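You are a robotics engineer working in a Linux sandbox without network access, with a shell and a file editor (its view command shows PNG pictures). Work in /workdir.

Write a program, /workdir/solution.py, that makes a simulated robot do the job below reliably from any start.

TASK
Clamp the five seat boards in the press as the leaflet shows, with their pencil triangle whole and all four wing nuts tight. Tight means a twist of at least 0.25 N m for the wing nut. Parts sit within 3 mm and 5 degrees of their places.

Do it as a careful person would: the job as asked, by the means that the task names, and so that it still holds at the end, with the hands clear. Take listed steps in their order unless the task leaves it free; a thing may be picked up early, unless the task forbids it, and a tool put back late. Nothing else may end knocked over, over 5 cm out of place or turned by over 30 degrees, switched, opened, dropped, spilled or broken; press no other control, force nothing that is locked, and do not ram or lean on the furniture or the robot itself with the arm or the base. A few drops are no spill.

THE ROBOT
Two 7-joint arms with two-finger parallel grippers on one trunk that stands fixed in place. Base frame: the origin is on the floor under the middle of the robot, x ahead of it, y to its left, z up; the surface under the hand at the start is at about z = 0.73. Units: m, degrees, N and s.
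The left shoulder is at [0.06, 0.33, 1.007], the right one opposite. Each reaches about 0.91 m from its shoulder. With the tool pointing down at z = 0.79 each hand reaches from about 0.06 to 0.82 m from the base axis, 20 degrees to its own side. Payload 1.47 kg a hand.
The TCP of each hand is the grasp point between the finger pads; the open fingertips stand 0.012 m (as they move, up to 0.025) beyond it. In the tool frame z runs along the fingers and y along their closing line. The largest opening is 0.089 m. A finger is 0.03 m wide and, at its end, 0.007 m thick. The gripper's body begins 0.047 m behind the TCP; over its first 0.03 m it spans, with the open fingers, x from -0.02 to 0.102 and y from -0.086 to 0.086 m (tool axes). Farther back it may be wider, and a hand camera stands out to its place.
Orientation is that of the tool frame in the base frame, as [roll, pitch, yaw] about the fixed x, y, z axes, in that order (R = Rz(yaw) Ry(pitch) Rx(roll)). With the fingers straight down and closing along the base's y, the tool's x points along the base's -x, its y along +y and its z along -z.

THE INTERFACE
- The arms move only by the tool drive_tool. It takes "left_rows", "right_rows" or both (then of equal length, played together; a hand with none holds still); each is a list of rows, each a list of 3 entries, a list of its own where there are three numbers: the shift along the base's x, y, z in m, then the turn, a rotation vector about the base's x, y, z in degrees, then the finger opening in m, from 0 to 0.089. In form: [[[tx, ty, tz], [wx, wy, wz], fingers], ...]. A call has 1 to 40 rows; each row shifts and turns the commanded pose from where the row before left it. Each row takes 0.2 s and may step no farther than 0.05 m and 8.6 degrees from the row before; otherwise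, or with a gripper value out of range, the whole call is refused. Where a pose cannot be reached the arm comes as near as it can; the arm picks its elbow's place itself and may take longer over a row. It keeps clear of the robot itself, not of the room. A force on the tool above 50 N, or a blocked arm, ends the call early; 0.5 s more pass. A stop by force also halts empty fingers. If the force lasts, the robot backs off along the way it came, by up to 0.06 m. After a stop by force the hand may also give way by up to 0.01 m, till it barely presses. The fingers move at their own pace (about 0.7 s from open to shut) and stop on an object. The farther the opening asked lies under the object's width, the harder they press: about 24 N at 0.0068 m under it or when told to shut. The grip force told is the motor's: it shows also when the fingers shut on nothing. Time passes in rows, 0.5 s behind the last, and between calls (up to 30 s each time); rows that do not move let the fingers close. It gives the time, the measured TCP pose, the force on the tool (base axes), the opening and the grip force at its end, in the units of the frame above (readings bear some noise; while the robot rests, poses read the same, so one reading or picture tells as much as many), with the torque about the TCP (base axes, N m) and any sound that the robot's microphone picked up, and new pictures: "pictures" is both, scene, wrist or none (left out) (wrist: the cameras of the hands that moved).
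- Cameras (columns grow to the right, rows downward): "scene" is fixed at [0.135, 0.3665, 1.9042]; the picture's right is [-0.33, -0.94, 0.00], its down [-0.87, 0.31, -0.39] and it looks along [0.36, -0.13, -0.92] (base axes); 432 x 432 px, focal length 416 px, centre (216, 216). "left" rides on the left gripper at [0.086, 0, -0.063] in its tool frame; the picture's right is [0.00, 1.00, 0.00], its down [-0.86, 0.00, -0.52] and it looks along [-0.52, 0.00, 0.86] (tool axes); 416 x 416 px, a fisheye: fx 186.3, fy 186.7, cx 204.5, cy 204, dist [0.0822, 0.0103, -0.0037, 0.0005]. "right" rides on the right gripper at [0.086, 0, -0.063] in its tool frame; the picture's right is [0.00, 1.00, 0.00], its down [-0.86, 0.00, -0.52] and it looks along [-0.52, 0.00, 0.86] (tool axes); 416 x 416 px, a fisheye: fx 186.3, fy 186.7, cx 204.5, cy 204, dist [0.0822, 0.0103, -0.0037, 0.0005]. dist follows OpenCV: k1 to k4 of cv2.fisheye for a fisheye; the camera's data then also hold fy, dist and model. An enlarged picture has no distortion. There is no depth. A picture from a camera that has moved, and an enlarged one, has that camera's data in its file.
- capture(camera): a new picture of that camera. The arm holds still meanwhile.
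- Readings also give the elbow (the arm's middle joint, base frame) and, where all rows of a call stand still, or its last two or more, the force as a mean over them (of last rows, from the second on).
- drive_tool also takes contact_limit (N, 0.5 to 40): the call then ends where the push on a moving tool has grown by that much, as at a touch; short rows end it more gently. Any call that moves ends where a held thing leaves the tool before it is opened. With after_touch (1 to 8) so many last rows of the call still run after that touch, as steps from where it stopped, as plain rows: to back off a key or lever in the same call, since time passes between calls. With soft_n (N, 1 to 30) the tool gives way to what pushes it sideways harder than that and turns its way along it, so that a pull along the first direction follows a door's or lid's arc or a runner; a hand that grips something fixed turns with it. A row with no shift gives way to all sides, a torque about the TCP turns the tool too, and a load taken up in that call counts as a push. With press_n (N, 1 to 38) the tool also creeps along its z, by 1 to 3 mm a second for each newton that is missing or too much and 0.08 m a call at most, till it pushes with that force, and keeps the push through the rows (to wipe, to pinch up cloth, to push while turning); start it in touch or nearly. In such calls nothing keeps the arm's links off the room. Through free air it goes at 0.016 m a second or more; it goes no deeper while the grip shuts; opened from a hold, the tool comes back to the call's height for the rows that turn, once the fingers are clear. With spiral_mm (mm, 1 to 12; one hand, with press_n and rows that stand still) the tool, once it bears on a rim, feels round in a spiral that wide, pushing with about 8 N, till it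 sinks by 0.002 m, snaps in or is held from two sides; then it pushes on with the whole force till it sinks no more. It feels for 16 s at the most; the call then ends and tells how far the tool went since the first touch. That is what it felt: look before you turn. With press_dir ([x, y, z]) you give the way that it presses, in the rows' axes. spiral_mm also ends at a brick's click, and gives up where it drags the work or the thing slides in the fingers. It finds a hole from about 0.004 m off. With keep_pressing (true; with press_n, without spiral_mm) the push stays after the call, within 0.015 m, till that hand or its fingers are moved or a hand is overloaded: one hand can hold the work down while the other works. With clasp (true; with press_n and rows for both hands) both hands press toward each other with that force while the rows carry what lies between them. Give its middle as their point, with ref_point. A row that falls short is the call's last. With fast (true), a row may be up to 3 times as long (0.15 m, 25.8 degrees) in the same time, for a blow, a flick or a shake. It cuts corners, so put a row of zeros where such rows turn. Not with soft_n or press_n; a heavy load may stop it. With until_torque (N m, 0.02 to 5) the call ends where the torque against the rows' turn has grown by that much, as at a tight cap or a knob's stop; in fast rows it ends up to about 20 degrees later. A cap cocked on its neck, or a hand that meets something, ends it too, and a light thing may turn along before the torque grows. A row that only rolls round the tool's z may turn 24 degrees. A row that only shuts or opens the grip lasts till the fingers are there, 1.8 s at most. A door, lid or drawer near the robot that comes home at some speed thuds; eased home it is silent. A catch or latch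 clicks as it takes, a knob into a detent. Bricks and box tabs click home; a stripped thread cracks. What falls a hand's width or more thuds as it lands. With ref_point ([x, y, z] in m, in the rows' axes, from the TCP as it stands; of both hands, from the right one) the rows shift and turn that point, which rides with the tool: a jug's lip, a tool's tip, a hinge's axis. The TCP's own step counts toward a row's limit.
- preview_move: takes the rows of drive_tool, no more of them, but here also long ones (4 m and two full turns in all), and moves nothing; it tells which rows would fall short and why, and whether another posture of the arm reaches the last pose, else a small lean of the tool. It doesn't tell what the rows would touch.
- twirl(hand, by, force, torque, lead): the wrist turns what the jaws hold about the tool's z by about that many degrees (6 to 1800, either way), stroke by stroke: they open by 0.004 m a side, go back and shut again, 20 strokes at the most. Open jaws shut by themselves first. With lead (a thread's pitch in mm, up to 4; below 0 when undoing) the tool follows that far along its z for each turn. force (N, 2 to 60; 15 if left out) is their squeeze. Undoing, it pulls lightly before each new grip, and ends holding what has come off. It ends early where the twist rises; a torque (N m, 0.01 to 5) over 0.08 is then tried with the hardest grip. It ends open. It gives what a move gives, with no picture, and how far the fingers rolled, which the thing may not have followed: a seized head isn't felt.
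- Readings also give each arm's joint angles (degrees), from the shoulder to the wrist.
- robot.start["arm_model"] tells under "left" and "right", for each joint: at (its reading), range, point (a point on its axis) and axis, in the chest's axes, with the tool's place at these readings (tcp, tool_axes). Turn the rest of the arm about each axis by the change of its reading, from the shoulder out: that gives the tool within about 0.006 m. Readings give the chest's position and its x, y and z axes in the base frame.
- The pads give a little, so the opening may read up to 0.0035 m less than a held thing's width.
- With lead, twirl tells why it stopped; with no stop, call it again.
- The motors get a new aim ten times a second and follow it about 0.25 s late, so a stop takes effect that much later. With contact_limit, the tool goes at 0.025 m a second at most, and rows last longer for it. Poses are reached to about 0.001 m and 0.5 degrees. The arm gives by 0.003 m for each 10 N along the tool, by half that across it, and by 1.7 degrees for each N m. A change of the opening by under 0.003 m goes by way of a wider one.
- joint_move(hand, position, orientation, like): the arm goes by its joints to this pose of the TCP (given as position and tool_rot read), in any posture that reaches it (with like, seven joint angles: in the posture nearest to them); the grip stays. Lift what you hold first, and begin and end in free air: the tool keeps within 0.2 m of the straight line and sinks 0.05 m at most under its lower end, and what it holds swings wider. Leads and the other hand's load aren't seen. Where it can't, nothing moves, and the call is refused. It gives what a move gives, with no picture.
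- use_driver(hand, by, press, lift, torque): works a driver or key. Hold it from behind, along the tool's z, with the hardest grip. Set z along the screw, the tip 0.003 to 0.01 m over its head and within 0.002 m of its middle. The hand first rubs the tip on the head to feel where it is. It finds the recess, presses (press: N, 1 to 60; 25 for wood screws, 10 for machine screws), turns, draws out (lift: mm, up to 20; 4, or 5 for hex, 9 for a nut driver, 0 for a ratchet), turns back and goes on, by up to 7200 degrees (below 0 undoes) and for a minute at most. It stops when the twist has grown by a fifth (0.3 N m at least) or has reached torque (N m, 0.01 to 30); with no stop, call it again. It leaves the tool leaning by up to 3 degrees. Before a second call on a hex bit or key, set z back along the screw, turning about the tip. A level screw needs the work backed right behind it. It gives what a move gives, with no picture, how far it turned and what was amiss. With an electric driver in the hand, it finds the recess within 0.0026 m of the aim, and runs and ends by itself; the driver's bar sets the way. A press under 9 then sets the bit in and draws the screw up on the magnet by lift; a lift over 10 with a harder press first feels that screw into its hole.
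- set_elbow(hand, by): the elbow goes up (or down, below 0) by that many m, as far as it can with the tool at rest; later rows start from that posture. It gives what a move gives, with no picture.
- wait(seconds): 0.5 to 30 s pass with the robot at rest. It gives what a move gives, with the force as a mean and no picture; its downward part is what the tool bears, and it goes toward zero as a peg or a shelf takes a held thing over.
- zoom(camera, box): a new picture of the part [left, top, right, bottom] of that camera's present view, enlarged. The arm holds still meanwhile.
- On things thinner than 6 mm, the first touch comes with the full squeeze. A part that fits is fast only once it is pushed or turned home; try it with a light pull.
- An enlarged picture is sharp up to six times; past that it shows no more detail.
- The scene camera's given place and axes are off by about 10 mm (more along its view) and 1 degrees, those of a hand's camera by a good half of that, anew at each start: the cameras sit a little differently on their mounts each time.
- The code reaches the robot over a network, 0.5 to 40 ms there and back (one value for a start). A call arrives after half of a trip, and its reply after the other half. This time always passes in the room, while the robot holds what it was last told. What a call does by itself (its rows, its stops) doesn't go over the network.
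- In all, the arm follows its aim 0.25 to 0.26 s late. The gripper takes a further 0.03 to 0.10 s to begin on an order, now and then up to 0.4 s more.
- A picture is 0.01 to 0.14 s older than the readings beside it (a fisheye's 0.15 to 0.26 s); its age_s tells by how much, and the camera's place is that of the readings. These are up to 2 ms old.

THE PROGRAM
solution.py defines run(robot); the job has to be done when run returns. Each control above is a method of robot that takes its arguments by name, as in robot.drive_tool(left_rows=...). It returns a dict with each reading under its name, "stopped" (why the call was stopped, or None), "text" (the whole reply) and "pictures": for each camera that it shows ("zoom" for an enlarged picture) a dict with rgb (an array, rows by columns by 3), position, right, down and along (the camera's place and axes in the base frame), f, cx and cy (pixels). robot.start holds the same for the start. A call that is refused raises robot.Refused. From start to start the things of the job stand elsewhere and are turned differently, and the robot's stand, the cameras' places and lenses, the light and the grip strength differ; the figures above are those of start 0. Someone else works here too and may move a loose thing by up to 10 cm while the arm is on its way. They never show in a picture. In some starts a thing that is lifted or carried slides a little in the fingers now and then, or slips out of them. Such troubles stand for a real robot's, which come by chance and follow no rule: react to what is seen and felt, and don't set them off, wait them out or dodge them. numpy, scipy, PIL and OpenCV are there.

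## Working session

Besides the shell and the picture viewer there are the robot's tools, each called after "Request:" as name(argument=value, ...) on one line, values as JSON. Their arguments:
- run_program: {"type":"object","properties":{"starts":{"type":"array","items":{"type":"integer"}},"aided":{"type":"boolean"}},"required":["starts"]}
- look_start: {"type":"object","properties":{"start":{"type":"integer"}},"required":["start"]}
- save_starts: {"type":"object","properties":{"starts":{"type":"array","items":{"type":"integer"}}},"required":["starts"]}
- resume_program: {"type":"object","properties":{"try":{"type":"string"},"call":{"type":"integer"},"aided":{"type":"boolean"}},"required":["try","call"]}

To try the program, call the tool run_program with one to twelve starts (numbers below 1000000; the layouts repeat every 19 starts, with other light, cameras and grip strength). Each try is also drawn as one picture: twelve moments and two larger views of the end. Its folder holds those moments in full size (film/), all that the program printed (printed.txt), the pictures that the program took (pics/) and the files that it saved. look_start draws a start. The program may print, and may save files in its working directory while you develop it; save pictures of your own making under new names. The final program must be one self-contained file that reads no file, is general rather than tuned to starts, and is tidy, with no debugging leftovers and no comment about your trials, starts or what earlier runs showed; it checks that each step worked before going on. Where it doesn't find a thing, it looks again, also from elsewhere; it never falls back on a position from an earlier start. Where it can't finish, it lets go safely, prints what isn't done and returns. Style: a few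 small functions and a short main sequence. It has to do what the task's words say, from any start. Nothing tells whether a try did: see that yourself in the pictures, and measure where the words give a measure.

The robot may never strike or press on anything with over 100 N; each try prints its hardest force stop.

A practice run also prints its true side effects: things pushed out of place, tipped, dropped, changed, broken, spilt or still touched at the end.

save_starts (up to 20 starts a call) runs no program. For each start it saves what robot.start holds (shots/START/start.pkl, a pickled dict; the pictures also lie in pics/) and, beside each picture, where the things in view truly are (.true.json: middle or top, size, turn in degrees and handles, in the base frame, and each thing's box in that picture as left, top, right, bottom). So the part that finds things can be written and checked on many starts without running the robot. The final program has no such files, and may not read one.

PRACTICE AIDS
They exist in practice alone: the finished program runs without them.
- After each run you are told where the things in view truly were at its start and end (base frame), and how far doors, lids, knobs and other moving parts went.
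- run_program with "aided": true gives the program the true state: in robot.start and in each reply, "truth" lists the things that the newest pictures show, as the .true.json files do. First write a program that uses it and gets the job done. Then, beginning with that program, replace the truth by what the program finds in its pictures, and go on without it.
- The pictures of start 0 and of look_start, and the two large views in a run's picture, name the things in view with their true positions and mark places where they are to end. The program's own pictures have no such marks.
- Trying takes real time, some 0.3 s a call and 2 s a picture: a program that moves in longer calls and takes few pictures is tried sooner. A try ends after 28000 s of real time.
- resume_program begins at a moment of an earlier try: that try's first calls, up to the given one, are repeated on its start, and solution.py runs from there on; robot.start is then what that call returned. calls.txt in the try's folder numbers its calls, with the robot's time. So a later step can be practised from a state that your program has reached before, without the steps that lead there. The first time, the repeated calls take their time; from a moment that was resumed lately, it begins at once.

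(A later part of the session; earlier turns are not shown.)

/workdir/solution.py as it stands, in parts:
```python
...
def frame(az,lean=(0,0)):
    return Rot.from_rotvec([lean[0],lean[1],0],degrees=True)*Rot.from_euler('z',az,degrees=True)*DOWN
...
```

View /workdir/m.png

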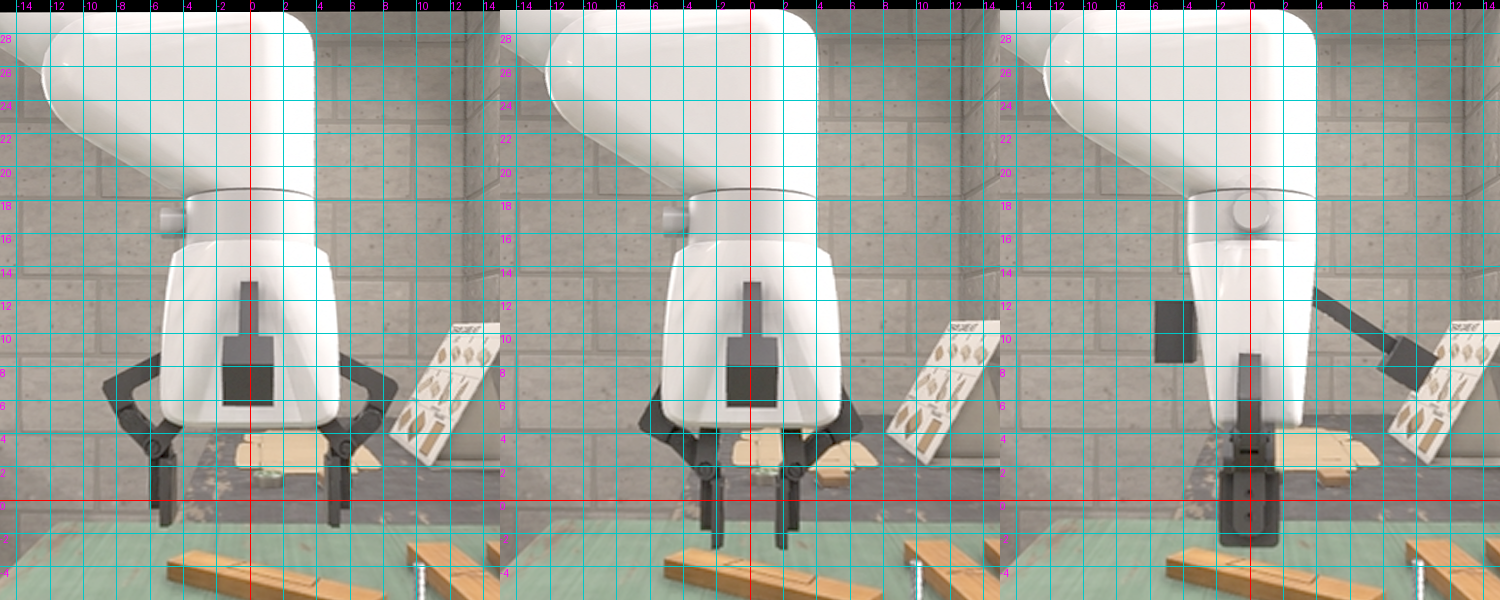

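```bash
cd /workdir; python - <<'E'
from dev import *
for s in range(19):
  d=pickle.load(open(f'shots/{s}/start.pkl','rb'))
  o=[]
  for h in ['left','right']:
    p=d['pictures'][h];r=d
    R=Rot.from_euler('xyz',r[h+'_tool_rot'],degrees=True).as_matrix()
    o+=[(R.T@(p['position']-r[h+'_position'])).round(3).tolist(),(R.T@p['along']).round(2).tolist(),p['f'],d[h+'_joint angles'][6]]
  print(s,*o)
E
cat > src/a_base.py <<'E'
"""Clamp five seat boards in the press: boards, wedge, bars, washers, wing nuts.

Units are metres, degrees and newtons, in the robot's base frame. A part's frame has its
origin in the middle of its foot, x along its length and z up.
"""
import itertools

import cv2
import numpy as np
from scipy.ndimage import gaussian_filter1d
from scipy.optimize import least_squares
from scipy.spatial.transform import Rotation

TABLE = 0.73
X, Y, Z = np.eye(3)

# The press, in its own frame: x away from the robot, y to the left, z up from the table.
PLATE = (0.246, 0.350)
TRAY = (0.222, 0.250)
FLOOR, RIM, RIM_WIDTH, STUD_TOP = 0.020, 0.032, 0.012, 0.085
STUDS = [(x, y) for x in (0.075, -0.075) for y in (0.152, -0.152)]
PITCH = 0.00125

# The arm and the hand.
ARM_SPAN, WRIST_BACK, WRIST_ASIDE = 0.642, 0.247, 0.076
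WIDE_OPEN = 0.089


class Trouble(Exception):
    """A step went wrong in a way that a fresh look and another try may mend."""


# ---------------------------------------------------------------- geometry

def turn(axis, degrees=1.0):
    return Rotation.from_rotvec(np.multiply(axis, degrees), degrees=True).as_matrix()


def turn_between(start, end):
    return Rotation.from_matrix(end @ start.T).as_rotvec(degrees=True)


def wrap(degrees, period=360):
    return (degrees + period / 2) % period - period / 2


def bearing(vector):
    return np.degrees(np.arctan2(vector[1], vector[0]))


def unit(vector):
    return vector / (np.linalg.norm(vector, axis=-1, keepdims=True) + 1e-12)


class Pose:
    """A rigid frame. `a @ b` chains two frames; `a(points)` maps points out of a frame."""

    def __init__(self, p=(0, 0, 0), R=np.eye(3)):
        self.p, self.R = np.array(p, float), R

    def __matmul__(self, other):
        return Pose(self(other.p), self.R @ other.R)

    def __call__(self, points):
        return np.asarray(points) @ self.R.T + self.p

    def inverse(self):
        return Pose(-self.p @ self.R, self.R.T)

    def shifted(self, by):
        return Pose(self.p + by, self.R)

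    def turned(self, R, about):
        return Pose(about + R @ (self.p - about), R @ self.R)

    @property
    def yaw(self):
        return bearing(self.R[:, 0])


def flat(x, y, z=TABLE, yaw=0.0):
    return Pose((x, y, z), turn(Z, yaw))


def tool_axes(heading, lean=(0, 0, 0)):
    """Fingers down with the camera towards `heading`, then leant by a level rotation vector."""
    return turn(lean) @ turn(Z, heading) @ turn(X, 180)


def heading_and_lean(R):
    axis = np.cross(-Z, R[:, 2])
    lean = unit(axis) * np.degrees(np.arctan2(np.linalg.norm(axis), -R[2, 2]))
    return bearing(turn(-lean) @ R[:, 0]), lean


class Box:
    def __init__(self, pose, low, high):
        low, high = np.minimum(low, high), np.maximum(low, high)
        self.pose, self.half = pose @ Pose((low + high) / 2), (high - low) / 2

    def local(self, points):
        return (points - self.pose.p) @ self.pose.R

    def distance(self, points):
        outside = np.abs(self.local(points)) - self.half
        return np.linalg.norm(np.maximum(outside, 0), axis=-1) + np.minimum(outside.max(-1), 0)

    def hides(self, eye, points, margin=0.0):
        eye, half = self.local(eye), self.half + margin
        step = self.local(points) - eye + 1e-12
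        a, b = (-half - eye) / step, (half - eye) / step
        return np.maximum(np.minimum(a, b).max(-1), 0) < np.minimum(np.maximum(a, b).min(-1), 1)

    def points(self, spacing):
        axes = [np.linspace(-h, h, int(2 * h / spacing) + 2) for h in self.half]
        grid = np.stack(np.meshgrid(*axes), -1).reshape(-1, 3)
        return self.pose(grid[(np.abs(grid) > self.half - 1e-9).any(1)])


def fingertip(opening):
    """How far the fingertips stand beyond the TCP."""
    return np.interp(opening, (0, 0.02, 0.035, 0.05, 0.07, 0.089),
                     (0.0243, 0.0248, 0.0242, 0.0225, 0.0183, 0.012))


def hand_boxes(pose, opening):
    """Finger pads, finger backs and knuckles, then the body, its back box and the camera."""
    tip, gap = fingertip(opening), opening / 2
    finger = [((-0.016, gap, tip - 0.04), (0.016, gap + 0.007, tip)),
              ((-0.013, gap, tip - 0.055), (0.013, gap + 0.015, tip - 0.010)),
              ((-0.009, gap, -0.09), (0.009, 0.058 + 0.65 * gap, tip - 0.055))]
    sides = [np.multiply(box, (1, side, 1)) for box in finger for side in (1, -1)]
    rest = [((-0.027, -0.053, -0.09), (0.027, 0.053, -0.046)),
            ((-0.058, -0.053, -0.20), (0.04, 0.053, -0.083)),
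            ((0.075, -0.014, -0.10), (0.112, 0.014, -0.058))]
    return [Box(pose, *box) for box in sides + rest]


# ---------------------------------------------------------------- pictures

class View:
    """A hand camera's picture. `mount` holds the camera's lever from the TCP and its twist."""

    def __init__(self, picture, hand):
        self.rgb = picture["rgb"]
        self.focal = np.array([picture["f"], picture.get("fy", picture["f"])])
        self.centre = np.array([picture["cx"], picture["cy"]]) - 0.25
        self.lens = picture["dist"] if picture.get("model") == "fisheye" else None
        self.given = camera_axes(picture)
        self.tool, self.opening = hand.pose, hand.width
        self.mount(hand.mount)

    def mount(self, mount):
        self.eye = self.tool.p + self.given @ mount[:3]
        self.axes = self.given @ Rotation.from_rotvec(mount[3:]).as_matrix()

    def project(self, points):
        q = (points - self.eye) @ self.axes
        if self.lens is None:
            return q[..., :2] / np.maximum(q[..., 2:], 1e-4) * self.focal + self.centre
        angle = np.arctan2(np.linalg.norm(q[..., :2], axis=-1), q[..., 2])
        radius = angle * np.polyval([*self.lens[::-1], 1], angle ** 2)
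        return unit(q[..., :2]) * radius[..., None] * self.focal + self.centre

    def sees(self, points, boxes=()):
        """Which points lie in the picture, hidden neither by the hand nor by `boxes`."""
        pixels = self.project(points)
        seen = ((pixels > 2) & (pixels < len(self.rgb) - 3)).all(-1)
        seen &= unit(points - self.eye) @ self.axes[:, 2] > 0.48
        for box in hand_boxes(self.tool, self.opening)[:7] + list(boxes):
            seen &= ~box.hides(self.eye, points, 0.0015)
        return seen

    def sample(self, points):
        pixels = self.project(points).astype(np.float32)
        return cv2.remap(self.rgb, pixels[..., 0], pixels[..., 1], cv2.INTER_LINEAR)


def camera_axes(picture):
    axes = np.array([picture["right"], picture["down"], picture["along"]]).T
    return Rotation.from_matrix(axes).as_matrix()


# ---------------------------------------------------------------- one arm

class Hand:
    def __init__(self, robot, name):
        self.robot, self.name = robot, name
        self.side = 1 if name == "left" else -1
        start = robot.start
        self.shoulder = np.add(start["arm_model"][name]["point"][0], start["chest position"])
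        self.heading = 0.0
        self.read(start)
        self.heading += 360 * round((self.arm_bearing(self.pose.p) - self.heading
                                     + self.side * start[name + "_joint angles"][6]) / 360)
        self.aim, self.opening = self.pose, WIDE_OPEN
        picture = start["pictures"][name]
        self.mount = np.r_[(picture["position"] - self.pose.p) @ camera_axes(picture), 0, 0, 0]
        self.lens, self.lens_tool = View(picture, self), self.pose

    def read(self, reply):
        angles = reply[self.name + "_tool_rot"]
        self.pose = Pose(reply[self.name + "_position"],
                         Rotation.from_euler("xyz", angles, degrees=True).as_matrix())
        self.heading += wrap(heading_and_lean(self.pose.R)[0] - self.heading)
        self.width = reply[self.name + "_width"]
        self.force = np.array(reply[self.name + "_ft_force"])
        self.torque = np.array(reply[self.name + "_wrist_torque"])
        self.stopped = reply["stopped"]

    def arm_bearing(self, point):
        return bearing(point - self.shoulder)

    def stretch(self, pose):
        """The distance from the shoulder to the wrist that this pose of the tool asks for."""
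        arm = pose.p - self.shoulder
        along = arm @ pose.R[:, 2]
        aside = np.linalg.norm(arm - along * pose.R[:, 2])
        return np.hypot(aside - WRIST_ASIDE, along - WRIST_BACK)

    def reaches(self, pose):
        twist = wrap(heading_and_lean(pose.R)[0] - self.arm_bearing(pose.p))
        return 0.2 < self.stretch(pose) < ARM_SPAN and abs(twist) < 150

    def path(self, start, heading, goal, step=0.045):
        """Poses a row apart from start to goal, turning the way that the wrist's joint allows."""
        arm = self.arm_bearing(goal.p)
        lean, (end_heading, end_lean) = heading_and_lean(start.R)[1], heading_and_lean(goal.R)
        spin = wrap(end_heading - heading)
        if abs(spin) > 5:
            spin = arm + wrap(end_heading - arm) - heading
        rows = int(max(np.linalg.norm(goal.p - start.p) / step,
                       np.hypot(spin, np.linalg.norm(end_lean - lean)) / 7.5) - 1e-6) + 1
        return [Pose(start.p + (goal.p - start.p) * s,
                     tool_axes(heading + spin * s, lean + (end_lean - lean) * s))
                for s in np.arange(1, rows + 1) / rows]

    def route(self, *goals, step=0.045):
        poses, heading = [self.aim], self.heading
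        for goal in goals:
            for pose in self.path(poses[-1], heading, goal, step):
                heading += wrap(heading_and_lean(pose.R)[0] - heading)
                poses.append(pose)
        return poses[1:]

    def drive(self, poses, openings=None, **options):
        """Play the poses as rows. Returns whether all of them ran."""
        openings = openings or [self.opening] * len(poses)
        for first in range(0, len(poses), 40):
            rows, headings = [], []
            for pose, opening in zip(poses[first:first + 40], openings[first:first + 40]):
                spin = turn_between(self.aim.R, pose.R)
                rows.append([(pose.p - self.aim.p).round(6).tolist(), spin.round(4).tolist(),
                             float(opening)])
                self.aim, self.opening = pose, opening
            reply = self.robot.drive_tool(**{self.name + "_rows": rows}, **options)
            self.read(reply)
            joint = self.side * reply[self.name + "_joint angles"][6]
            self.heading += 360 * round((self.arm_bearing(self.pose.p) + joint - self.heading) / 360)
            if self.stopped or "press_n" in options:
                self.aim = self.pose
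            if self.stopped:
                return False
        return True

    def move(self, *goals, opening=None):
        if opening is not None:
            self.opening = opening
        poses = self.route(*goals)
        if not self.drive(poses + poses[-1:]):
            raise Trouble(f"the {self.name} hand was stopped: {self.stopped}")

    def capture(self):
        return View(self.robot.capture(camera=self.name)["pictures"][self.name], self)

    def zoom(self, points, margin=12):
        """An enlarged picture around the given points."""
        self.lens.mount(self.mount)
        pixels = self.lens.project(self.lens_tool(self.pose.inverse()(np.atleast_2d(points))))
        size = len(self.lens.rgb)
        low, high = np.clip([pixels.min(0), pixels.max(0)], 25, size - 25)
        half = np.clip((high - low).max() / 2 + margin, 32, 135)
        middle = np.clip((low + high) / 2, half, size - half)
        box = np.r_[middle - half, middle + half].round(1).tolist()
        return View(self.robot.zoom(camera=self.name, box=box)["pictures"]["zoom"], self)
E
cat src/a_base.py > solution.py; cat >> solution.py <<'E'

import pickle
LOG=[]
def keep(tag,h,v):
    d=dict(v.__dict__); d['tool']=(v.tool.p,v.tool.R); d['mount0']=h.mount.copy(); d['hand']=h.name; d['tag']=tag; LOG.append(d); return v
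def view_pose(h,spot,heading,dist,lean=0,across=0):
    out=turn(Z,h.arm_bearing(spot))
    for l in range(lean,60,5):
        R=tool_axes(h.arm_bearing(spot)+heading,out@[across,-l,0])
        look=R@turn(Y,-12)@Z
        pose=Pose(spot-dist*look-R@[0.086,0,-0.063],R)
        if h.stretch(pose)<ARM_SPAN-0.01: return pose
def run(robot):
    L,R=Hand(robot,'left'),Hand(robot,'right')
    T=robot.start['truth']; T=T['things'] if isinstance(T,dict) else T
    for h in (R,L): h.move(Pose((0.36,0.48*h.side,1.02),tool_axes(0)))
    L.move(view_pose(L,np.array([0.64,0.1,TABLE]),15,0.4)); v=keep('press',L,L.capture())
    g=np.stack(np.meshgrid(np.arange(0.4,0.9,0.002),np.arange(-0.3,0.5,0.002),[0.755]),-1)[:,:,0]
    f=np.log(v.sample(g).astype(np.float32)+8); u=f[...,0]-f[...,1]; b=f[...,2]-f[...,1]
    u0=np.percentile(u,15); b0=np.median(b[u<u0+0.05])
    m=(np.clip((u-u0-0.1)/0.2,0,1)*(b-b0>-0.15)*v.sees(g)).astype(np.float32)
    s=cv2.blur(m,(123,175))*1.35-cv2.blur(m,(135,187))
    C=g[np.unravel_index(np.argmax(s),s.shape)].copy(); C[2]=TABLE; print(C)
    for h in (L,R):
        for heading,lean,across,dist in ((-110,0,0,0.3),(-35,20,15,0.34),(35,0,-12,0.27),(110,10,0,0.32)):
            h.move(view_pose(h,C+0.03*Z,-heading*h.side,dist,lean,across)); keep('cal',h,h.capture())
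            for x,y in STUDS: keep('stud',h,h.zoom(C+[[x,y,STUD_TOP],[x*1.5,y*0.85,RIM]],20))
        for x,y in (((0.78,0.5),(0.45,0.42)) if h is L else ((0.78,-0.28),(0.45,-0.25))):
            h.move(view_pose(h,np.array([x,y,TABLE]),0,0.38)); keep('survey',h,h.capture())
            T=robot.capture(camera=h.name)['truth']; T=T['things'] if isinstance(T,dict) else T
            LOG[-1]['truth']=T
            for t in T:
                c=np.array(t['centre'])
                if np.linalg.norm(c[:2]-[x,y])<0.23 and abs(c[0]-x)<0.19:
                    keep('part',h,h.zoom(flat(*c,t['yaw'])(np.array(list(itertools.product((-.5,.5),repeat=3)))*t['size']))); LOG[-1]['thing']=t
        h.move(Pose((0.36,0.48*h.side,1.02),tool_axes(0)))
    pickle.dump((C,LOG),open('log.pkl','wb'))
E
```

```text
0 [0.086, -0.001, -0.062] [-0.52, -0.0, 0.86] 186.3 -160.9 [0.087, 0.001, -0.064] [-0.52, -0.0, 0.86] 186.3 -140.8
1 [0.087, 0.001, -0.062] [-0.52, -0.0, 0.86] 186.3 -155.2 [0.085, -0.0, -0.064] [-0.52, -0.0, 0.86] 186.3 -140.2
2 [0.087, -0.0, -0.062] [-0.52, 0.0, 0.86] 186.3 -154.3 [0.085, 0.001, -0.064] [-0.52, 0.0, 0.86] 186.3 -139.6
3 [0.087, -0.001, -0.062] [-0.52, -0.0, 0.86] 186.3 -152.8 [0.086, 0.001, -0.064] [-0.52, -0.0, 0.86] 186.3 -138.6
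4 [0.087, 0.001, -0.062] [-0.52, -0.0, 0.86] 186.3 -157.3 [0.085, -0.0, -0.064] [-0.52, -0.0, 0.86] 186.3 137.9
5 [0.087, 0.001, -0.062] [-0.52, 0.0, 0.86] 186.3 -148.0 [0.085, -0.001, -0.064] [-0.52, 0.0, 0.86] 186.3 -142.2
6 [0.087, 0.001, -0.062] [-0.52, 0.0, 0.86] 186.3 -134.5 [0.085, -0.0, -0.064] [-0.52, -0.0, 0.86] 186.3 -152.1
7 [0.087, -0.0, -0.062] [-0.52, -0.0, 0.86] 186.3 -153.0 [0.085, 0.001, -0.064] [-0.52, -0.0, 0.86] 186.3 -140.4
8 [0.086, 0.001, -0.062] [-0.52, 0.0, 0.86] 186.3 -134.1 [0.086, -0.001, -0.064] [-0.52, 0.0, 0.86] 186.3 -141.3
9 [0.085, 0.001, -0.062] [-0.52, 0.0, 0.86] 186.3 -148.9 [0.087, -0.001, -0.064] [-0.52, 0.0, 0.86] 186.3 -139.3
10 [0.087, 0.0, -0.062] [-0.52, -0.0, 0.86] 186.3 -150.1 [0.085, 0.0, -0.064] [-0.52, -0.0, 0.86] 186.3 -138.6
11 [0.086, -0.001, -0.062] [-0.52, -0.0, 0.86] 186.3 -153.8 [0.087, 0.001, -0.064] [-0.52, -0.0, 0.86] 186.3 -138.5
12 [0.087, 0.0, -0.062] [-0.52, -0.0, 0.86] 186.3 -134.1 [0.085, -0.0, -0.064] [-0.52, -0.0, 0.86] 186.3 -150.2
13 [0.087, 0.001, -0.062] [-0.52, -0.0, 0.86] 186.3 -156.4 [0.085, 0.0, -0.064] [-0.52, -0.0, 0.86] 186.3 -138.5
14 [0.087, -0.0, -0.062] [-0.52, 0.0, 0.86] 186.3 -153.6 [0.086, 0.001, -0.064] [-0.52, 0.0, 0.86] 186.3 -139.8
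15 [0.086, 0.0, -0.062] [-0.52, 0.0, 0.86] 186.3 -133.9 [0.087, -0.001, -0.064] [-0.52, 0.0, 0.86] 186.3 -150.1
16 [0.086, -0.001, -0.062] [-0.52, -0.0, 0.86] 186.3 -138.9 [0.087, 0.0, -0.064] [-0.52, -0.0, 0.86] 186.3 -139.7
17 [0.086, 0.001, -0.062] [-0.52, 0.0, 0.86] 186.3 -151.8 [0.086, -0.001, -0.064] [-0.52, 0.0, 0.86] 186.3 134.3
18 [0.085, -0.0, -0.062] [-0.52, -0.0, 0.86] 186.3 -140.7 [0.087, -0.0, -0.064] [-0.52, -0.0, 0.86] 186.3 -140.0
```

Request:
run_program(starts=[4,7,11,13,16,17,21,25,27,33], aided=true)

```text
start 4: the program ran to its end; ended at 56 s after 83 calls; force stops 0; side effects: none; picture: runs/008_start4/film.png
truly, at the start (base frame, m): seat board middle [0.659, 0.411, 0.74], turned 0.0 degrees; seat board middle [0.839, 0.398, 0.74], turned -168.0 degrees; seat board middle [0.452, 0.335, 0.74], turned 37.0 degrees; seat board middle [0.74, 0.39, 0.74], turned -180.0 degrees; seat board middle [0.584, 0.373, 0.74], turned 2.0 degrees; wedge block middle [0.732, -0.469, 0.753], turned 59.0 degrees; clamping bar middle [0.646, -0.19, 0.743], turned 1.0 degrees; clamping bar middle [0.657, -0.247, 0.743], turned 0.0 degrees; thick washer middle [0.598, -0.338, 0.734], turned 70.0 degrees; thick washer middle [0.438, -0.033, 0.734], turned -37.0 degrees; thick washer middle [0.405, -0.096, 0.734], turned -172.0 degrees; thick washer middle [0.731, -0.349, 0.734], turned 135.0 degrees; wing nut middle [0.331, -0.092, 0.741], turned -6.0 degrees; wing nut middle [0.906, -0.289, 0.741], turned 9.0 degrees; wing nut middle [0.652, -0.331, 0.741], turned 44.0 degrees; wing nut middle [0.371, -0.384, 0.741], turned 67.0 degrees
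truly, at the end (base frame, m): seat board middle [0.659, 0.411, 0.74], turned 0.0 degrees; seat board middle [0.839, 0.398, 0.74], turned -168.0 degrees; seat board middle [0.452, 0.335, 0.74], turned 37.0 degrees; seat board middle [0.74, 0.39, 0.74], turned -180.0 degrees; seat board middle [0.584, 0.373, 0.74], turned 2.0 degrees; wedge block middle [0.732, -0.469, 0.753], turned 59.0 degrees; clamping bar middle [0.646, -0.19, 0.743], turned 1.0 degrees; clamping bar middle [0.657, -0.247, 0.743], turned 0.0 degrees; thick washer middle [0.598, -0.338, 0.734], turned 70.0 degrees; thick washer middle [0.438, -0.033, 0.734], turned -37.0 degrees; thick washer middle [0.405, -0.096, 0.734], turned -172.0 degrees; thick washer middle [0.731, -0.349, 0.734], turned 135.0 degrees; wing nut middle [0.331, -0.092, 0.741], turned -6.0 degrees; wing nut middle [0.906, -0.289, 0.741], turned 9.0 degrees; wing nut middle [0.652, -0.331, 0.741], turned 44.0 degrees; wing nut middle [0.371, -0.384, 0.741], turned 67.0 degrees
[0.642 0.042 0.73 ]

start 7: the program ran to its end; ended at 61 s after 80 calls; force stops 0; side effects: none; picture: runs/008_start7/film.png
truly, at the start (base frame, m): seat board middle [0.614, 0.504, 0.74], turned -142.0 degrees; seat board middle [0.811, 0.481, 0.74], turned -176.0 degrees; seat board middle [0.457, 0.328, 0.74], turned -178.0 degrees; seat board middle [0.906, 0.509, 0.74], turned 14.0 degrees; seat board middle [0.745, 0.541, 0.74], turned -178.0 degrees; wedge block middle [0.916, -0.182, 0.753], turned -61.0 degrees; clamping bar middle [0.648, -0.072, 0.743], turned -4.0 degrees; clamping bar middle [0.663, -0.15, 0.743], turned 1.0 degrees; thick washer middle [0.398, 0.044, 0.734], turned 134.0 degrees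; thick washer middle [0.385, -0.245, 0.734], turned 81.0 degrees; thick washer middle [0.565, -0.275, 0.734], turned -101.0 degrees; thick washer middle [0.475, 0.001, 0.734], turned 69.0 degrees; wing nut middle [0.711, -0.258, 0.741], turned 72.0 degrees; wing nut middle [0.461, -0.153, 0.741], turned 65.0 degrees; wing nut middle [0.662, -0.324, 0.741], turned 110.0 degrees; wing nut middle [0.551, -0.396, 0.741], turned -166.0 degrees
truly, at the end (base frame, m): seat board middle [0.614, 0.504, 0.74], turned -142.0 degrees; seat board middle [0.811, 0.481, 0.74], turned -176.0 degrees; seat board middle [0.457, 0.328, 0.74], turned -178.0 degrees; seat board middle [0.906, 0.509, 0.74], turned 14.0 degrees; seat board middle [0.745, 0.541, 0.74], turned -178.0 degrees; wedge block middle [0.916, -0.182, 0.753], turned -61.0 degrees; clamping bar middle [0.648, -0.072, 0.743], turned -4.0 degrees; clamping bar middle [0.663, -0.15, 0.743], turned 1.0 degrees; thick washer middle [0.398, 0.044, 0.734], turned 134.0 degrees; thick washer middle [0.385, -0.245, 0.734], turned 81.0 degrees; thick washer middle [0.565, -0.275, 0.734], turned -101.0 degrees; thick washer middle [0.475, 0.001, 0.734], turned 69.0 degrees; wing nut middle [0.711, -0.258, 0.741], turned 72.0 degrees; wing nut middle [0.461, -0.153, 0.741], turned 65.0 degrees; wing nut middle [0.662, -0.324, 0.741], turned 110.0 degrees; wing nut middle [0.551, -0.396, 0.741], turned -166.0 degrees
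[0.652 0.154 0.73 ]

start 11: the program ran to its end; ended at 58 s after 83 calls; force stops 0; side effects: none; picture: runs/008_start11/film.png
truly, at the start (base frame, m): seat board middle [0.664, 0.4, 0.74], turned 1.0 degrees; seat board middle [0.836, 0.41, 0.74], turned 168.0 degrees; seat board middle [0.398, 0.269, 0.74], turned 10.0 degrees; seat board middle [0.745, 0.361, 0.74], turned 180.0 degrees; seat board middle [0.533, 0.371, 0.74], turned -2.0 degrees; wedge block middle [0.6, -0.368, 0.753], turned 8.0 degrees; clamping bar middle [0.71, -0.195, 0.743], turned -1.0 degrees; clamping bar middle [0.657, -0.247, 0.743], turned 0.0 degrees; thick washer middle [0.376, -0.052, 0.734], turned -141.0 degrees; thick washer middle [0.52, -0.322, 0.734], turned 78.0 degrees; thick washer middle [0.391, -0.235, 0.734], turned -125.0 degrees; thick washer middle [0.77, -0.296, 0.734], turned 138.0 degrees; wing nut middle [0.419, -0.477, 0.741], turned 77.0 degrees; wing nut middle [0.326, -0.184, 0.741], turned 132.0 degrees; wing nut middle [0.695, -0.45, 0.741], turned -130.0 degrees; wing nut middle [0.896, -0.279, 0.741], turned -40.0 degrees
truly, at the end (base frame, m): seat board middle [0.664, 0.4, 0.74], turned 1.0 degrees; seat board middle [0.836, 0.41, 0.74], turned 168.0 degrees; seat board middle [0.398, 0.269, 0.74], turned 10.0 degrees; seat board middle [0.745, 0.361, 0.74], turned 180.0 degrees; seat board middle [0.533, 0.371, 0.74], turned -2.0 degrees; wedge block middle [0.6, -0.368, 0.753], turned 8.0 degrees; clamping bar middle [0.71, -0.195, 0.743], turned -1.0 degrees; clamping bar middle [0.657, -0.247, 0.743], turned 0.0 degrees; thick washer middle [0.376, -0.052, 0.734], turned -141.0 degrees; thick washer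 middle [0.52, -0.322, 0.734], turned 78.0 degrees; thick washer middle [0.391, -0.235, 0.734], turned -125.0 degrees; thick washer middle [0.77, -0.296, 0.734], turned 138.0 degrees; wing nut middle [0.419, -0.477, 0.741], turned 77.0 degrees; wing nut middle [0.326, -0.184, 0.741], turned 132.0 degrees; wing nut middle [0.695, -0.45, 0.741], turned -130.0 degrees; back post middle [0.533, -0.723, 0.744], turned -90.0 degrees
[0.646 0.05  0.73 ]

start 13: the program ran to its end; ended at 58 s after 81 calls; force stops 0; side effects: none; picture: runs/008_start13/film.png
truly, at the start (base frame, m): seat board middle [0.66, 0.52, 0.74], turned -1.0 degrees; seat board middle [0.886, 0.508, 0.74], turned 128.0 degrees; seat board middle [0.424, 0.303, 0.74], turned -48.0 degrees; seat board middle [0.731, 0.516, 0.74], turned -177.0 degrees; seat board middle [0.578, 0.477, 0.74], turned -4.0 degrees; wedge block middle [0.405, -0.358, 0.753], turned -53.0 degrees; clamping bar middle [0.66, -0.093, 0.743], turned 1.0 degrees; clamping bar middle [0.657, -0.147, 0.743], turned 0.0 degrees; thick washer middle [0.423, -0.237, 0.734], turned 136.0 degrees; thick washer middle [0.569, -0.297, 0.734], turned -132.0 degrees; thick washer middle [0.446, 0.043, 0.734], turned -11.0 degrees; thick washer middle [0.748, -0.241, 0.734], turned -49.0 degrees; wing nut middle [0.553, -0.218, 0.741], turned 163.0 degrees; wing nut middle [0.857, -0.106, 0.741], turned -84.0 degrees; wing nut middle [0.437, -0.122, 0.741], turned 86.0 degrees; wing nut middle [0.659, -0.248, 0.741], turned -61.0 degrees
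truly, at the end (base frame, m): seat board middle [0.66, 0.52, 0.74], turned -1.0 degrees; seat board middle [0.886, 0.508, 0.74], turned 128.0 degrees; seat board middle [0.424, 0.303, 0.74], turned -48.0 degrees; seat board middle [0.731, 0.516, 0.74], turned -177.0 degrees; seat board middle [0.578, 0.477, 0.74], turned -4.0 degrees; wedge block middle [0.405, -0.358, 0.753], turned -53.0 degrees; clamping bar middle [0.66, -0.093, 0.743], turned 1.0 degrees; clamping bar middle [0.657, -0.147, 0.743], turned 0.0 degrees; thick washer middle [0.423, -0.237, 0.734], turned 136.0 degrees; thick washer middle [0.569, -0.297, 0.734], turned -132.0 degrees; thick washer middle [0.446, 0.043, 0.734], turned -11.0 degrees; thick washer middle [0.748, -0.241, 0.734], turned -49.0 degrees; wing nut middle [0.553, -0.218, 0.741], turned 163.0 degrees; wing nut middle [0.857, -0.106, 0.741], turned -84.0 degrees; wing nut middle [0.437, -0.122, 0.741], turned 86.0 degrees; wing nut middle [0.659, -0.248, 0.741], turned -61.0 degrees
[0.644 0.146 0.73 ]

start 16: the program ran to its end; ended at 56 s after 81 calls; force stops 0; side effects: none; picture: runs/008_start16/film.png
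truly, at the start (base frame, m): seat board middle [0.658, 0.413, 0.74], turned -4.0 degrees; seat board middle [0.915, 0.436, 0.74], turned -13.0 degrees; seat board middle [0.398, 0.242, 0.74], turned -101.0 degrees; seat board middle [0.765, 0.434, 0.74], turned 166.0 degrees; seat board middle [0.532, 0.433, 0.74], turned 12.0 degrees; wedge block middle [0.921, -0.284, 0.753], turned 135.0 degrees; clamping bar middle [0.669, -0.187, 0.743], turned 1.0 degrees; clamping bar middle [0.644, -0.254, 0.743], turned -1.0 degrees; thick washer middle [0.477, -0.077, 0.734], turned -158.0 degrees; thick washer middle [0.827, -0.425, 0.734], turned -112.0 degrees; thick washer middle [0.41, -0.014, 0.734], turned 67.0 degrees; thick washer middle [0.332, -0.182, 0.734], turned -156.0 degrees; wing nut middle [0.41, -0.124, 0.741], turned 108.0 degrees; wing nut middle [0.688, -0.354, 0.741], turned 106.0 degrees; wing nut middle [0.478, -0.381, 0.741], turned -148.0 degrees; wing nut middle [0.581, -0.31, 0.741], turned 57.0 degrees
truly, at the end (base frame, m): seat board middle [0.658, 0.413, 0.74], turned -4.0 degrees; seat board middle [0.915, 0.436, 0.74], turned -13.0 degrees; seat board middle [0.398, 0.242, 0.74], turned -101.0 degrees; seat board middle [0.765, 0.434, 0.74], turned 166.0 degrees; seat board middle [0.532, 0.433, 0.74], turned 12.0 degrees; wedge block middle [0.921, -0.284, 0.753], turned 135.0 degrees; clamping bar middle [0.669, -0.187, 0.743], turned 1.0 degrees; clamping bar middle [0.644, -0.254, 0.743], turned -1.0 degrees; thick washer middle [0.477, -0.077, 0.734], turned -158.0 degrees; thick washer middle [0.827, -0.425, 0.734], turned -112.0 degrees; thick washer middle [0.41, -0.014, 0.734], turned 67.0 degrees; thick washer middle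 [0.332, -0.182, 0.734], turned -156.0 degrees; wing nut middle [0.41, -0.124, 0.741], turned 108.0 degrees; wing nut middle [0.688, -0.354, 0.741], turned 106.0 degrees; wing nut middle [0.478, -0.381, 0.741], turned -148.0 degrees; wing nut middle [0.581, -0.31, 0.741], turned 57.0 degrees
[0.65  0.044 0.73 ]

start 17: the program ran to its end; ended at 57 s after 80 calls; force stops 0; side effects: none; picture: runs/008_start17/film.png
truly, at the start (base frame, m): seat board middle [0.661, 0.385, 0.74], turned -2.0 degrees; seat board middle [0.844, 0.394, 0.74], turned -169.0 degrees; seat board middle [0.399, 0.181, 0.74], turned -17.0 degrees; seat board middle [0.75, 0.352, 0.74], turned -180.0 degrees; seat board middle [0.568, 0.406, 0.74], turned -13.0 degrees; wedge block middle [0.393, -0.301, 0.753], turned 57.0 degrees; clamping bar middle [0.657, -0.181, 0.743], turned 0.0 degrees; clamping bar middle [0.772, -0.47, 0.743], turned 5.0 degrees; thick washer middle [0.552, -0.477, 0.734], turned 100.0 degrees; thick washer middle [0.642, -0.268, 0.734], turned -132.0 degrees; thick washer middle [0.712, -0.313, 0.734], turned 147.0 degrees; thick washer middle [0.713, -0.233, 0.734], turned -81.0 degrees; wing nut middle [0.446, -0.024, 0.741], turned 105.0 degrees; wing nut middle [0.749, -0.381, 0.741], turned -8.0 degrees; wing nut middle [0.457, -0.224, 0.741], turned 102.0 degrees; wing nut middle [0.549, -0.368, 0.741], turned -6.0 degrees
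truly, at the end (base frame, m): seat board middle [0.661, 0.385, 0.74], turned -2.0 degrees; seat board middle [0.844, 0.394, 0.74], turned -169.0 degrees; seat board middle [0.399, 0.181, 0.74], turned -17.0 degrees; seat board middle [0.75, 0.352, 0.74], turned -180.0 degrees; seat board middle [0.568, 0.406, 0.74], turned -13.0 degrees; wedge block middle [0.393, -0.301, 0.753], turned 57.0 degrees; clamping bar middle [0.657, -0.181, 0.743], turned 0.0 degrees; clamping bar middle [0.772, -0.47, 0.743], turned 5.0 degrees; thick washer middle [0.552, -0.477, 0.734], turned 100.0 degrees; thick washer middle [0.642, -0.268, 0.734], turned -132.0 degrees; thick washer middle [0.712, -0.313, 0.734], turned 147.0 degrees; thick washer middle [0.713, -0.233, 0.734], turned -81.0 degrees; wing nut middle [0.446, -0.024, 0.741], turned 105.0 degrees; wing nut middle [0.749, -0.381, 0.741], turned -8.0 degrees; wing nut middle [0.457, -0.224, 0.741], turned 102.0 degrees; wing nut middle [0.549, -0.368, 0.741], turned -6.0 degrees
[0.634 0.048 0.73 ]

start 21: the program ran to its end; ended at 56 s after 80 calls; force stops 0; side effects: none; picture: runs/008_start21/film.png
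truly, at the start (base frame, m): seat board middle [0.657, 0.407, 0.74], turned -3.0 degrees; seat board middle [0.885, 0.414, 0.74], turned 29.0 degrees; seat board middle [0.43, 0.095, 0.74], turned 24.0 degrees; seat board middle [0.745, 0.394, 0.74], turned -179.0 degrees; seat board middle [0.486, 0.345, 0.74], turned 10.0 degrees; wedge block middle [0.692, -0.379, 0.753], turned -89.0 degrees; clamping bar middle [0.645, -0.196, 0.743], turned -3.0 degrees; clamping bar middle [0.822, -0.284, 0.743], turned -8.0 degrees; thick washer middle [0.546, -0.373, 0.734], turned -96.0 degrees; thick washer middle [0.421, -0.164, 0.734], turned 124.0 degrees; thick washer middle [0.495, -0.253, 0.734], turned -4.0 degrees; thick washer middle [0.365, -0.266, 0.734], turned 72.0 degrees; wing nut middle [0.774, -0.443, 0.741], turned -110.0 degrees; wing nut middle [0.334, -0.33, 0.741], turned 176.0 degrees; wing nut middle [0.531, -0.436, 0.741], turned -152.0 degrees; wing nut middle [0.6, -0.443, 0.741], turned -16.0 degrees
truly, at the end (base frame, m): seat board middle [0.657, 0.407, 0.74], turned -3.0 degrees; seat board middle [0.885, 0.414, 0.74], turned 29.0 degrees; seat board middle [0.43, 0.095, 0.74], turned 24.0 degrees; seat board middle [0.745, 0.394, 0.74], turned -179.0 degrees; seat board middle [0.486, 0.345, 0.74], turned 10.0 degrees; wedge block middle [0.692, -0.379, 0.753], turned -89.0 degrees; clamping bar middle [0.645, -0.196, 0.743], turned -3.0 degrees; clamping bar middle [0.822, -0.284, 0.743], turned -8.0 degrees; thick washer middle [0.546, -0.373, 0.734], turned -96.0 degrees; thick washer middle [0.421, -0.164, 0.734], turned 124.0 degrees; thick washer middle [0.495, -0.253, 0.734], turned -4.0 degrees; thick washer middle [0.365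, -0.266, 0.734], turned 72.0 degrees; wing nut middle [0.774, -0.443, 0.741], turned -110.0 degrees; wing nut middle [0.334, -0.33, 0.741], turned 176.0 degrees; wing nut middle [0.531, -0.436, 0.741], turned -152.0 degrees; wing nut middle [0.6, -0.443, 0.741], turned -16.0 degrees
[0.644 0.052 0.73 ]

start 25: the program ran to its end; ended at 58 s after 80 calls; force stops 0; side effects: none; picture: runs/008_start25/film.png
truly, at the start (base frame, m): seat board middle [0.655, 0.531, 0.74], turned 4.0 degrees; seat board middle [0.834, 0.54, 0.74], turned 176.0 degrees; seat board middle [0.344, 0.474, 0.74], turned 159.0 degrees; seat board middle [0.748, 0.546, 0.74], turned 180.0 degrees; seat board middle [0.568, 0.536, 0.74], turned -5.0 degrees; wedge block middle [0.802, -0.302, 0.753], turned -163.0 degrees; clamping bar middle [0.622, -0.031, 0.743], turned -7.0 degrees; clamping bar middle [0.697, -0.11, 0.743], turned 2.0 degrees; thick washer middle [0.686, -0.344, 0.734], turned -55.0 degrees; thick washer middle [0.443, -0.124, 0.734], turned -76.0 degrees; thick washer middle [0.747, -0.198, 0.734], turned 8.0 degrees; thick washer middle [0.839, -0.056, 0.734], turned 178.0 degrees; wing nut middle [0.681, -0.202, 0.741], turned -148.0 degrees; wing nut middle [0.392, 0.085, 0.741], turned -86.0 degrees; wing nut middle [0.725, -0.263, 0.741], turned -78.0 degrees; wing nut middle [0.608, -0.216, 0.741], turned -64.0 degrees
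truly, at the end (base frame, m): seat board middle [0.655, 0.531, 0.74], turned 4.0 degrees; seat board middle [0.834, 0.54, 0.74], turned 176.0 degrees; seat board middle [0.344, 0.474, 0.74], turned 159.0 degrees; seat board middle [0.748, 0.546, 0.74], turned 180.0 degrees; seat board middle [0.568, 0.536, 0.74], turned -5.0 degrees; wedge block middle [0.802, -0.302, 0.753], turned -163.0 degrees; clamping bar middle [0.622, -0.031, 0.743], turned -7.0 degrees; clamping bar middle [0.697, -0.11, 0.743], turned 2.0 degrees; thick washer middle [0.686, -0.344, 0.734], turned -55.0 degrees; thick washer middle [0.443, -0.124, 0.734], turned -76.0 degrees; thick washer middle [0.747, -0.198, 0.734], turned 8.0 degrees; thick washer middle [0.839, -0.056, 0.734], turned 178.0 degrees; wing nut middle [0.681, -0.202, 0.741], turned -148.0 degrees; wing nut middle [0.392, 0.085, 0.741], turned -86.0 degrees; wing nut middle [0.725, -0.263, 0.741], turned -78.0 degrees; wing nut middle [0.608, -0.216, 0.741], turned -64.0 degrees
[0.64 0.2  0.73]

start 27: the program ran to its end; ended at 56 s after 80 calls; force stops 0; side effects: none; picture: runs/008_start27/film.png
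truly, at the start (base frame, m): seat board middle [0.735, 0.513, 0.74], turned 3.0 degrees; seat board middle [0.917, 0.45, 0.74], turned -95.0 degrees; seat board middle [0.554, 0.509, 0.74], turned -8.0 degrees; seat board middle [0.655, 0.523, 0.74], turned -172.0 degrees; seat board middle [0.385, 0.41, 0.74], turned -141.0 degrees; wedge block middle [0.797, -0.372, 0.753], turned -87.0 degrees; clamping bar middle [0.63, -0.075, 0.743], turned -1.0 degrees; clamping bar middle [0.695, -0.171, 0.743], turned -4.0 degrees; thick washer middle [0.506, -0.244, 0.734], turned 56.0 degrees; thick washer middle [0.413, -0.058, 0.734], turned -122.0 degrees; thick washer middle [0.424, -0.281, 0.734], turned -126.0 degrees; thick washer middle [0.906, -0.164, 0.734], turned 13.0 degrees; wing nut middle [0.515, 0.08, 0.741], turned 42.0 degrees; wing nut middle [0.766, -0.225, 0.741], turned 172.0 degrees; wing nut middle [0.686, -0.262, 0.741], turned -140.0 degrees; wing nut middle [0.563, -0.38, 0.741], turned -75.0 degrees
truly, at the end (base frame, m): seat board middle [0.735, 0.513, 0.74], turned 3.0 degrees; seat board middle [0.917, 0.45, 0.74], turned -95.0 degrees; seat board middle [0.554, 0.509, 0.74], turned -8.0 degrees; seat board middle [0.655, 0.523, 0.74], turned -172.0 degrees; seat board middle [0.385, 0.41, 0.74], turned -141.0 degrees; wedge block middle [0.797, -0.372, 0.753], turned -87.0 degrees; clamping bar middle [0.63, -0.075, 0.743], turned -1.0 degrees; clamping bar middle [0.695, -0.171, 0.743], turned -4.0 degrees; thick washer middle [0.506, -0.244, 0.734], turned 56.0 degrees; thick washer middle [0.413, -0.058, 0.734], turned -122.0 degrees; thick washer middle [0.424, -0.281, 0.734], turned -126.0 degrees; thick washer middle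 [0.906, -0.164, 0.734], turned 13.0 degrees; wing nut middle [0.515, 0.08, 0.741], turned 42.0 degrees; wing nut middle [0.766, -0.225, 0.741], turned 172.0 degrees; wing nut middle [0.686, -0.262, 0.741], turned -140.0 degrees; wing nut middle [0.563, -0.38, 0.741], turned -75.0 degrees
[0.692 0.142 0.73 ]

start 33: the program ran to its end; ended at 57 s after 81 calls; force stops 0; side effects: none; picture: runs/008_start33/film.png
truly, at the start (base frame, m): seat board middle [0.664, 0.48, 0.74], turned 2.0 degrees; seat board middle [0.9, 0.493, 0.74], turned -123.0 degrees; seat board middle [0.317, 0.433, 0.74], turned -37.0 degrees; seat board middle [0.733, 0.472, 0.74], turned 180.0 degrees; seat board middle [0.539, 0.484, 0.74], turned 30.0 degrees; wedge block middle [0.662, -0.416, 0.753], turned 81.0 degrees; clamping bar middle [0.587, -0.081, 0.743], turned 6.0 degrees; clamping bar middle [0.405, -0.169, 0.743], turned 180.0 degrees; thick washer middle [0.775, -0.349, 0.734], turned -91.0 degrees; thick washer middle [0.864, -0.121, 0.734], turned -43.0 degrees; thick washer middle [0.48, 0.044, 0.734], turned -162.0 degrees; thick washer middle [0.767, -0.279, 0.734], turned -42.0 degrees; wing nut middle [0.395, -0.333, 0.741], turned -122.0 degrees; wing nut middle [0.644, -0.202, 0.741], turned 25.0 degrees; wing nut middle [0.804, -0.128, 0.741], turned -166.0 degrees; wing nut middle [0.516, -0.243, 0.741], turned 167.0 degrees
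truly, at the end (base frame, m): seat board middle [0.664, 0.48, 0.74], turned 2.0 degrees; seat board middle [0.9, 0.493, 0.74], turned -123.0 degrees; seat board middle [0.317, 0.433, 0.74], turned -37.0 degrees; seat board middle [0.733, 0.472, 0.74], turned 180.0 degrees; seat board middle [0.539, 0.484, 0.74], turned 30.0 degrees; wedge block middle [0.662, -0.416, 0.753], turned 81.0 degrees; clamping bar middle [0.587, -0.081, 0.743], turned 6.0 degrees; clamping bar middle [0.405, -0.169, 0.743], turned 180.0 degrees; thick washer middle [0.775, -0.349, 0.734], turned -91.0 degrees; thick washer middle [0.864, -0.121, 0.734], turned -43.0 degrees; thick washer middle [0.48, 0.044, 0.734], turned -162.0 degrees; thick washer middle [0.767, -0.279, 0.734], turned -42.0 degrees; wing nut middle [0.395, -0.333, 0.741], turned -122.0 degrees; wing nut middle [0.644, -0.202, 0.741], turned 25.0 degrees; wing nut middle [0.804, -0.128, 0.741], turned -166.0 degrees; wing nut middle [0.516, -0.243, 0.741], turned 167.0 degrees
[0.64  0.144 0.73 ]
```

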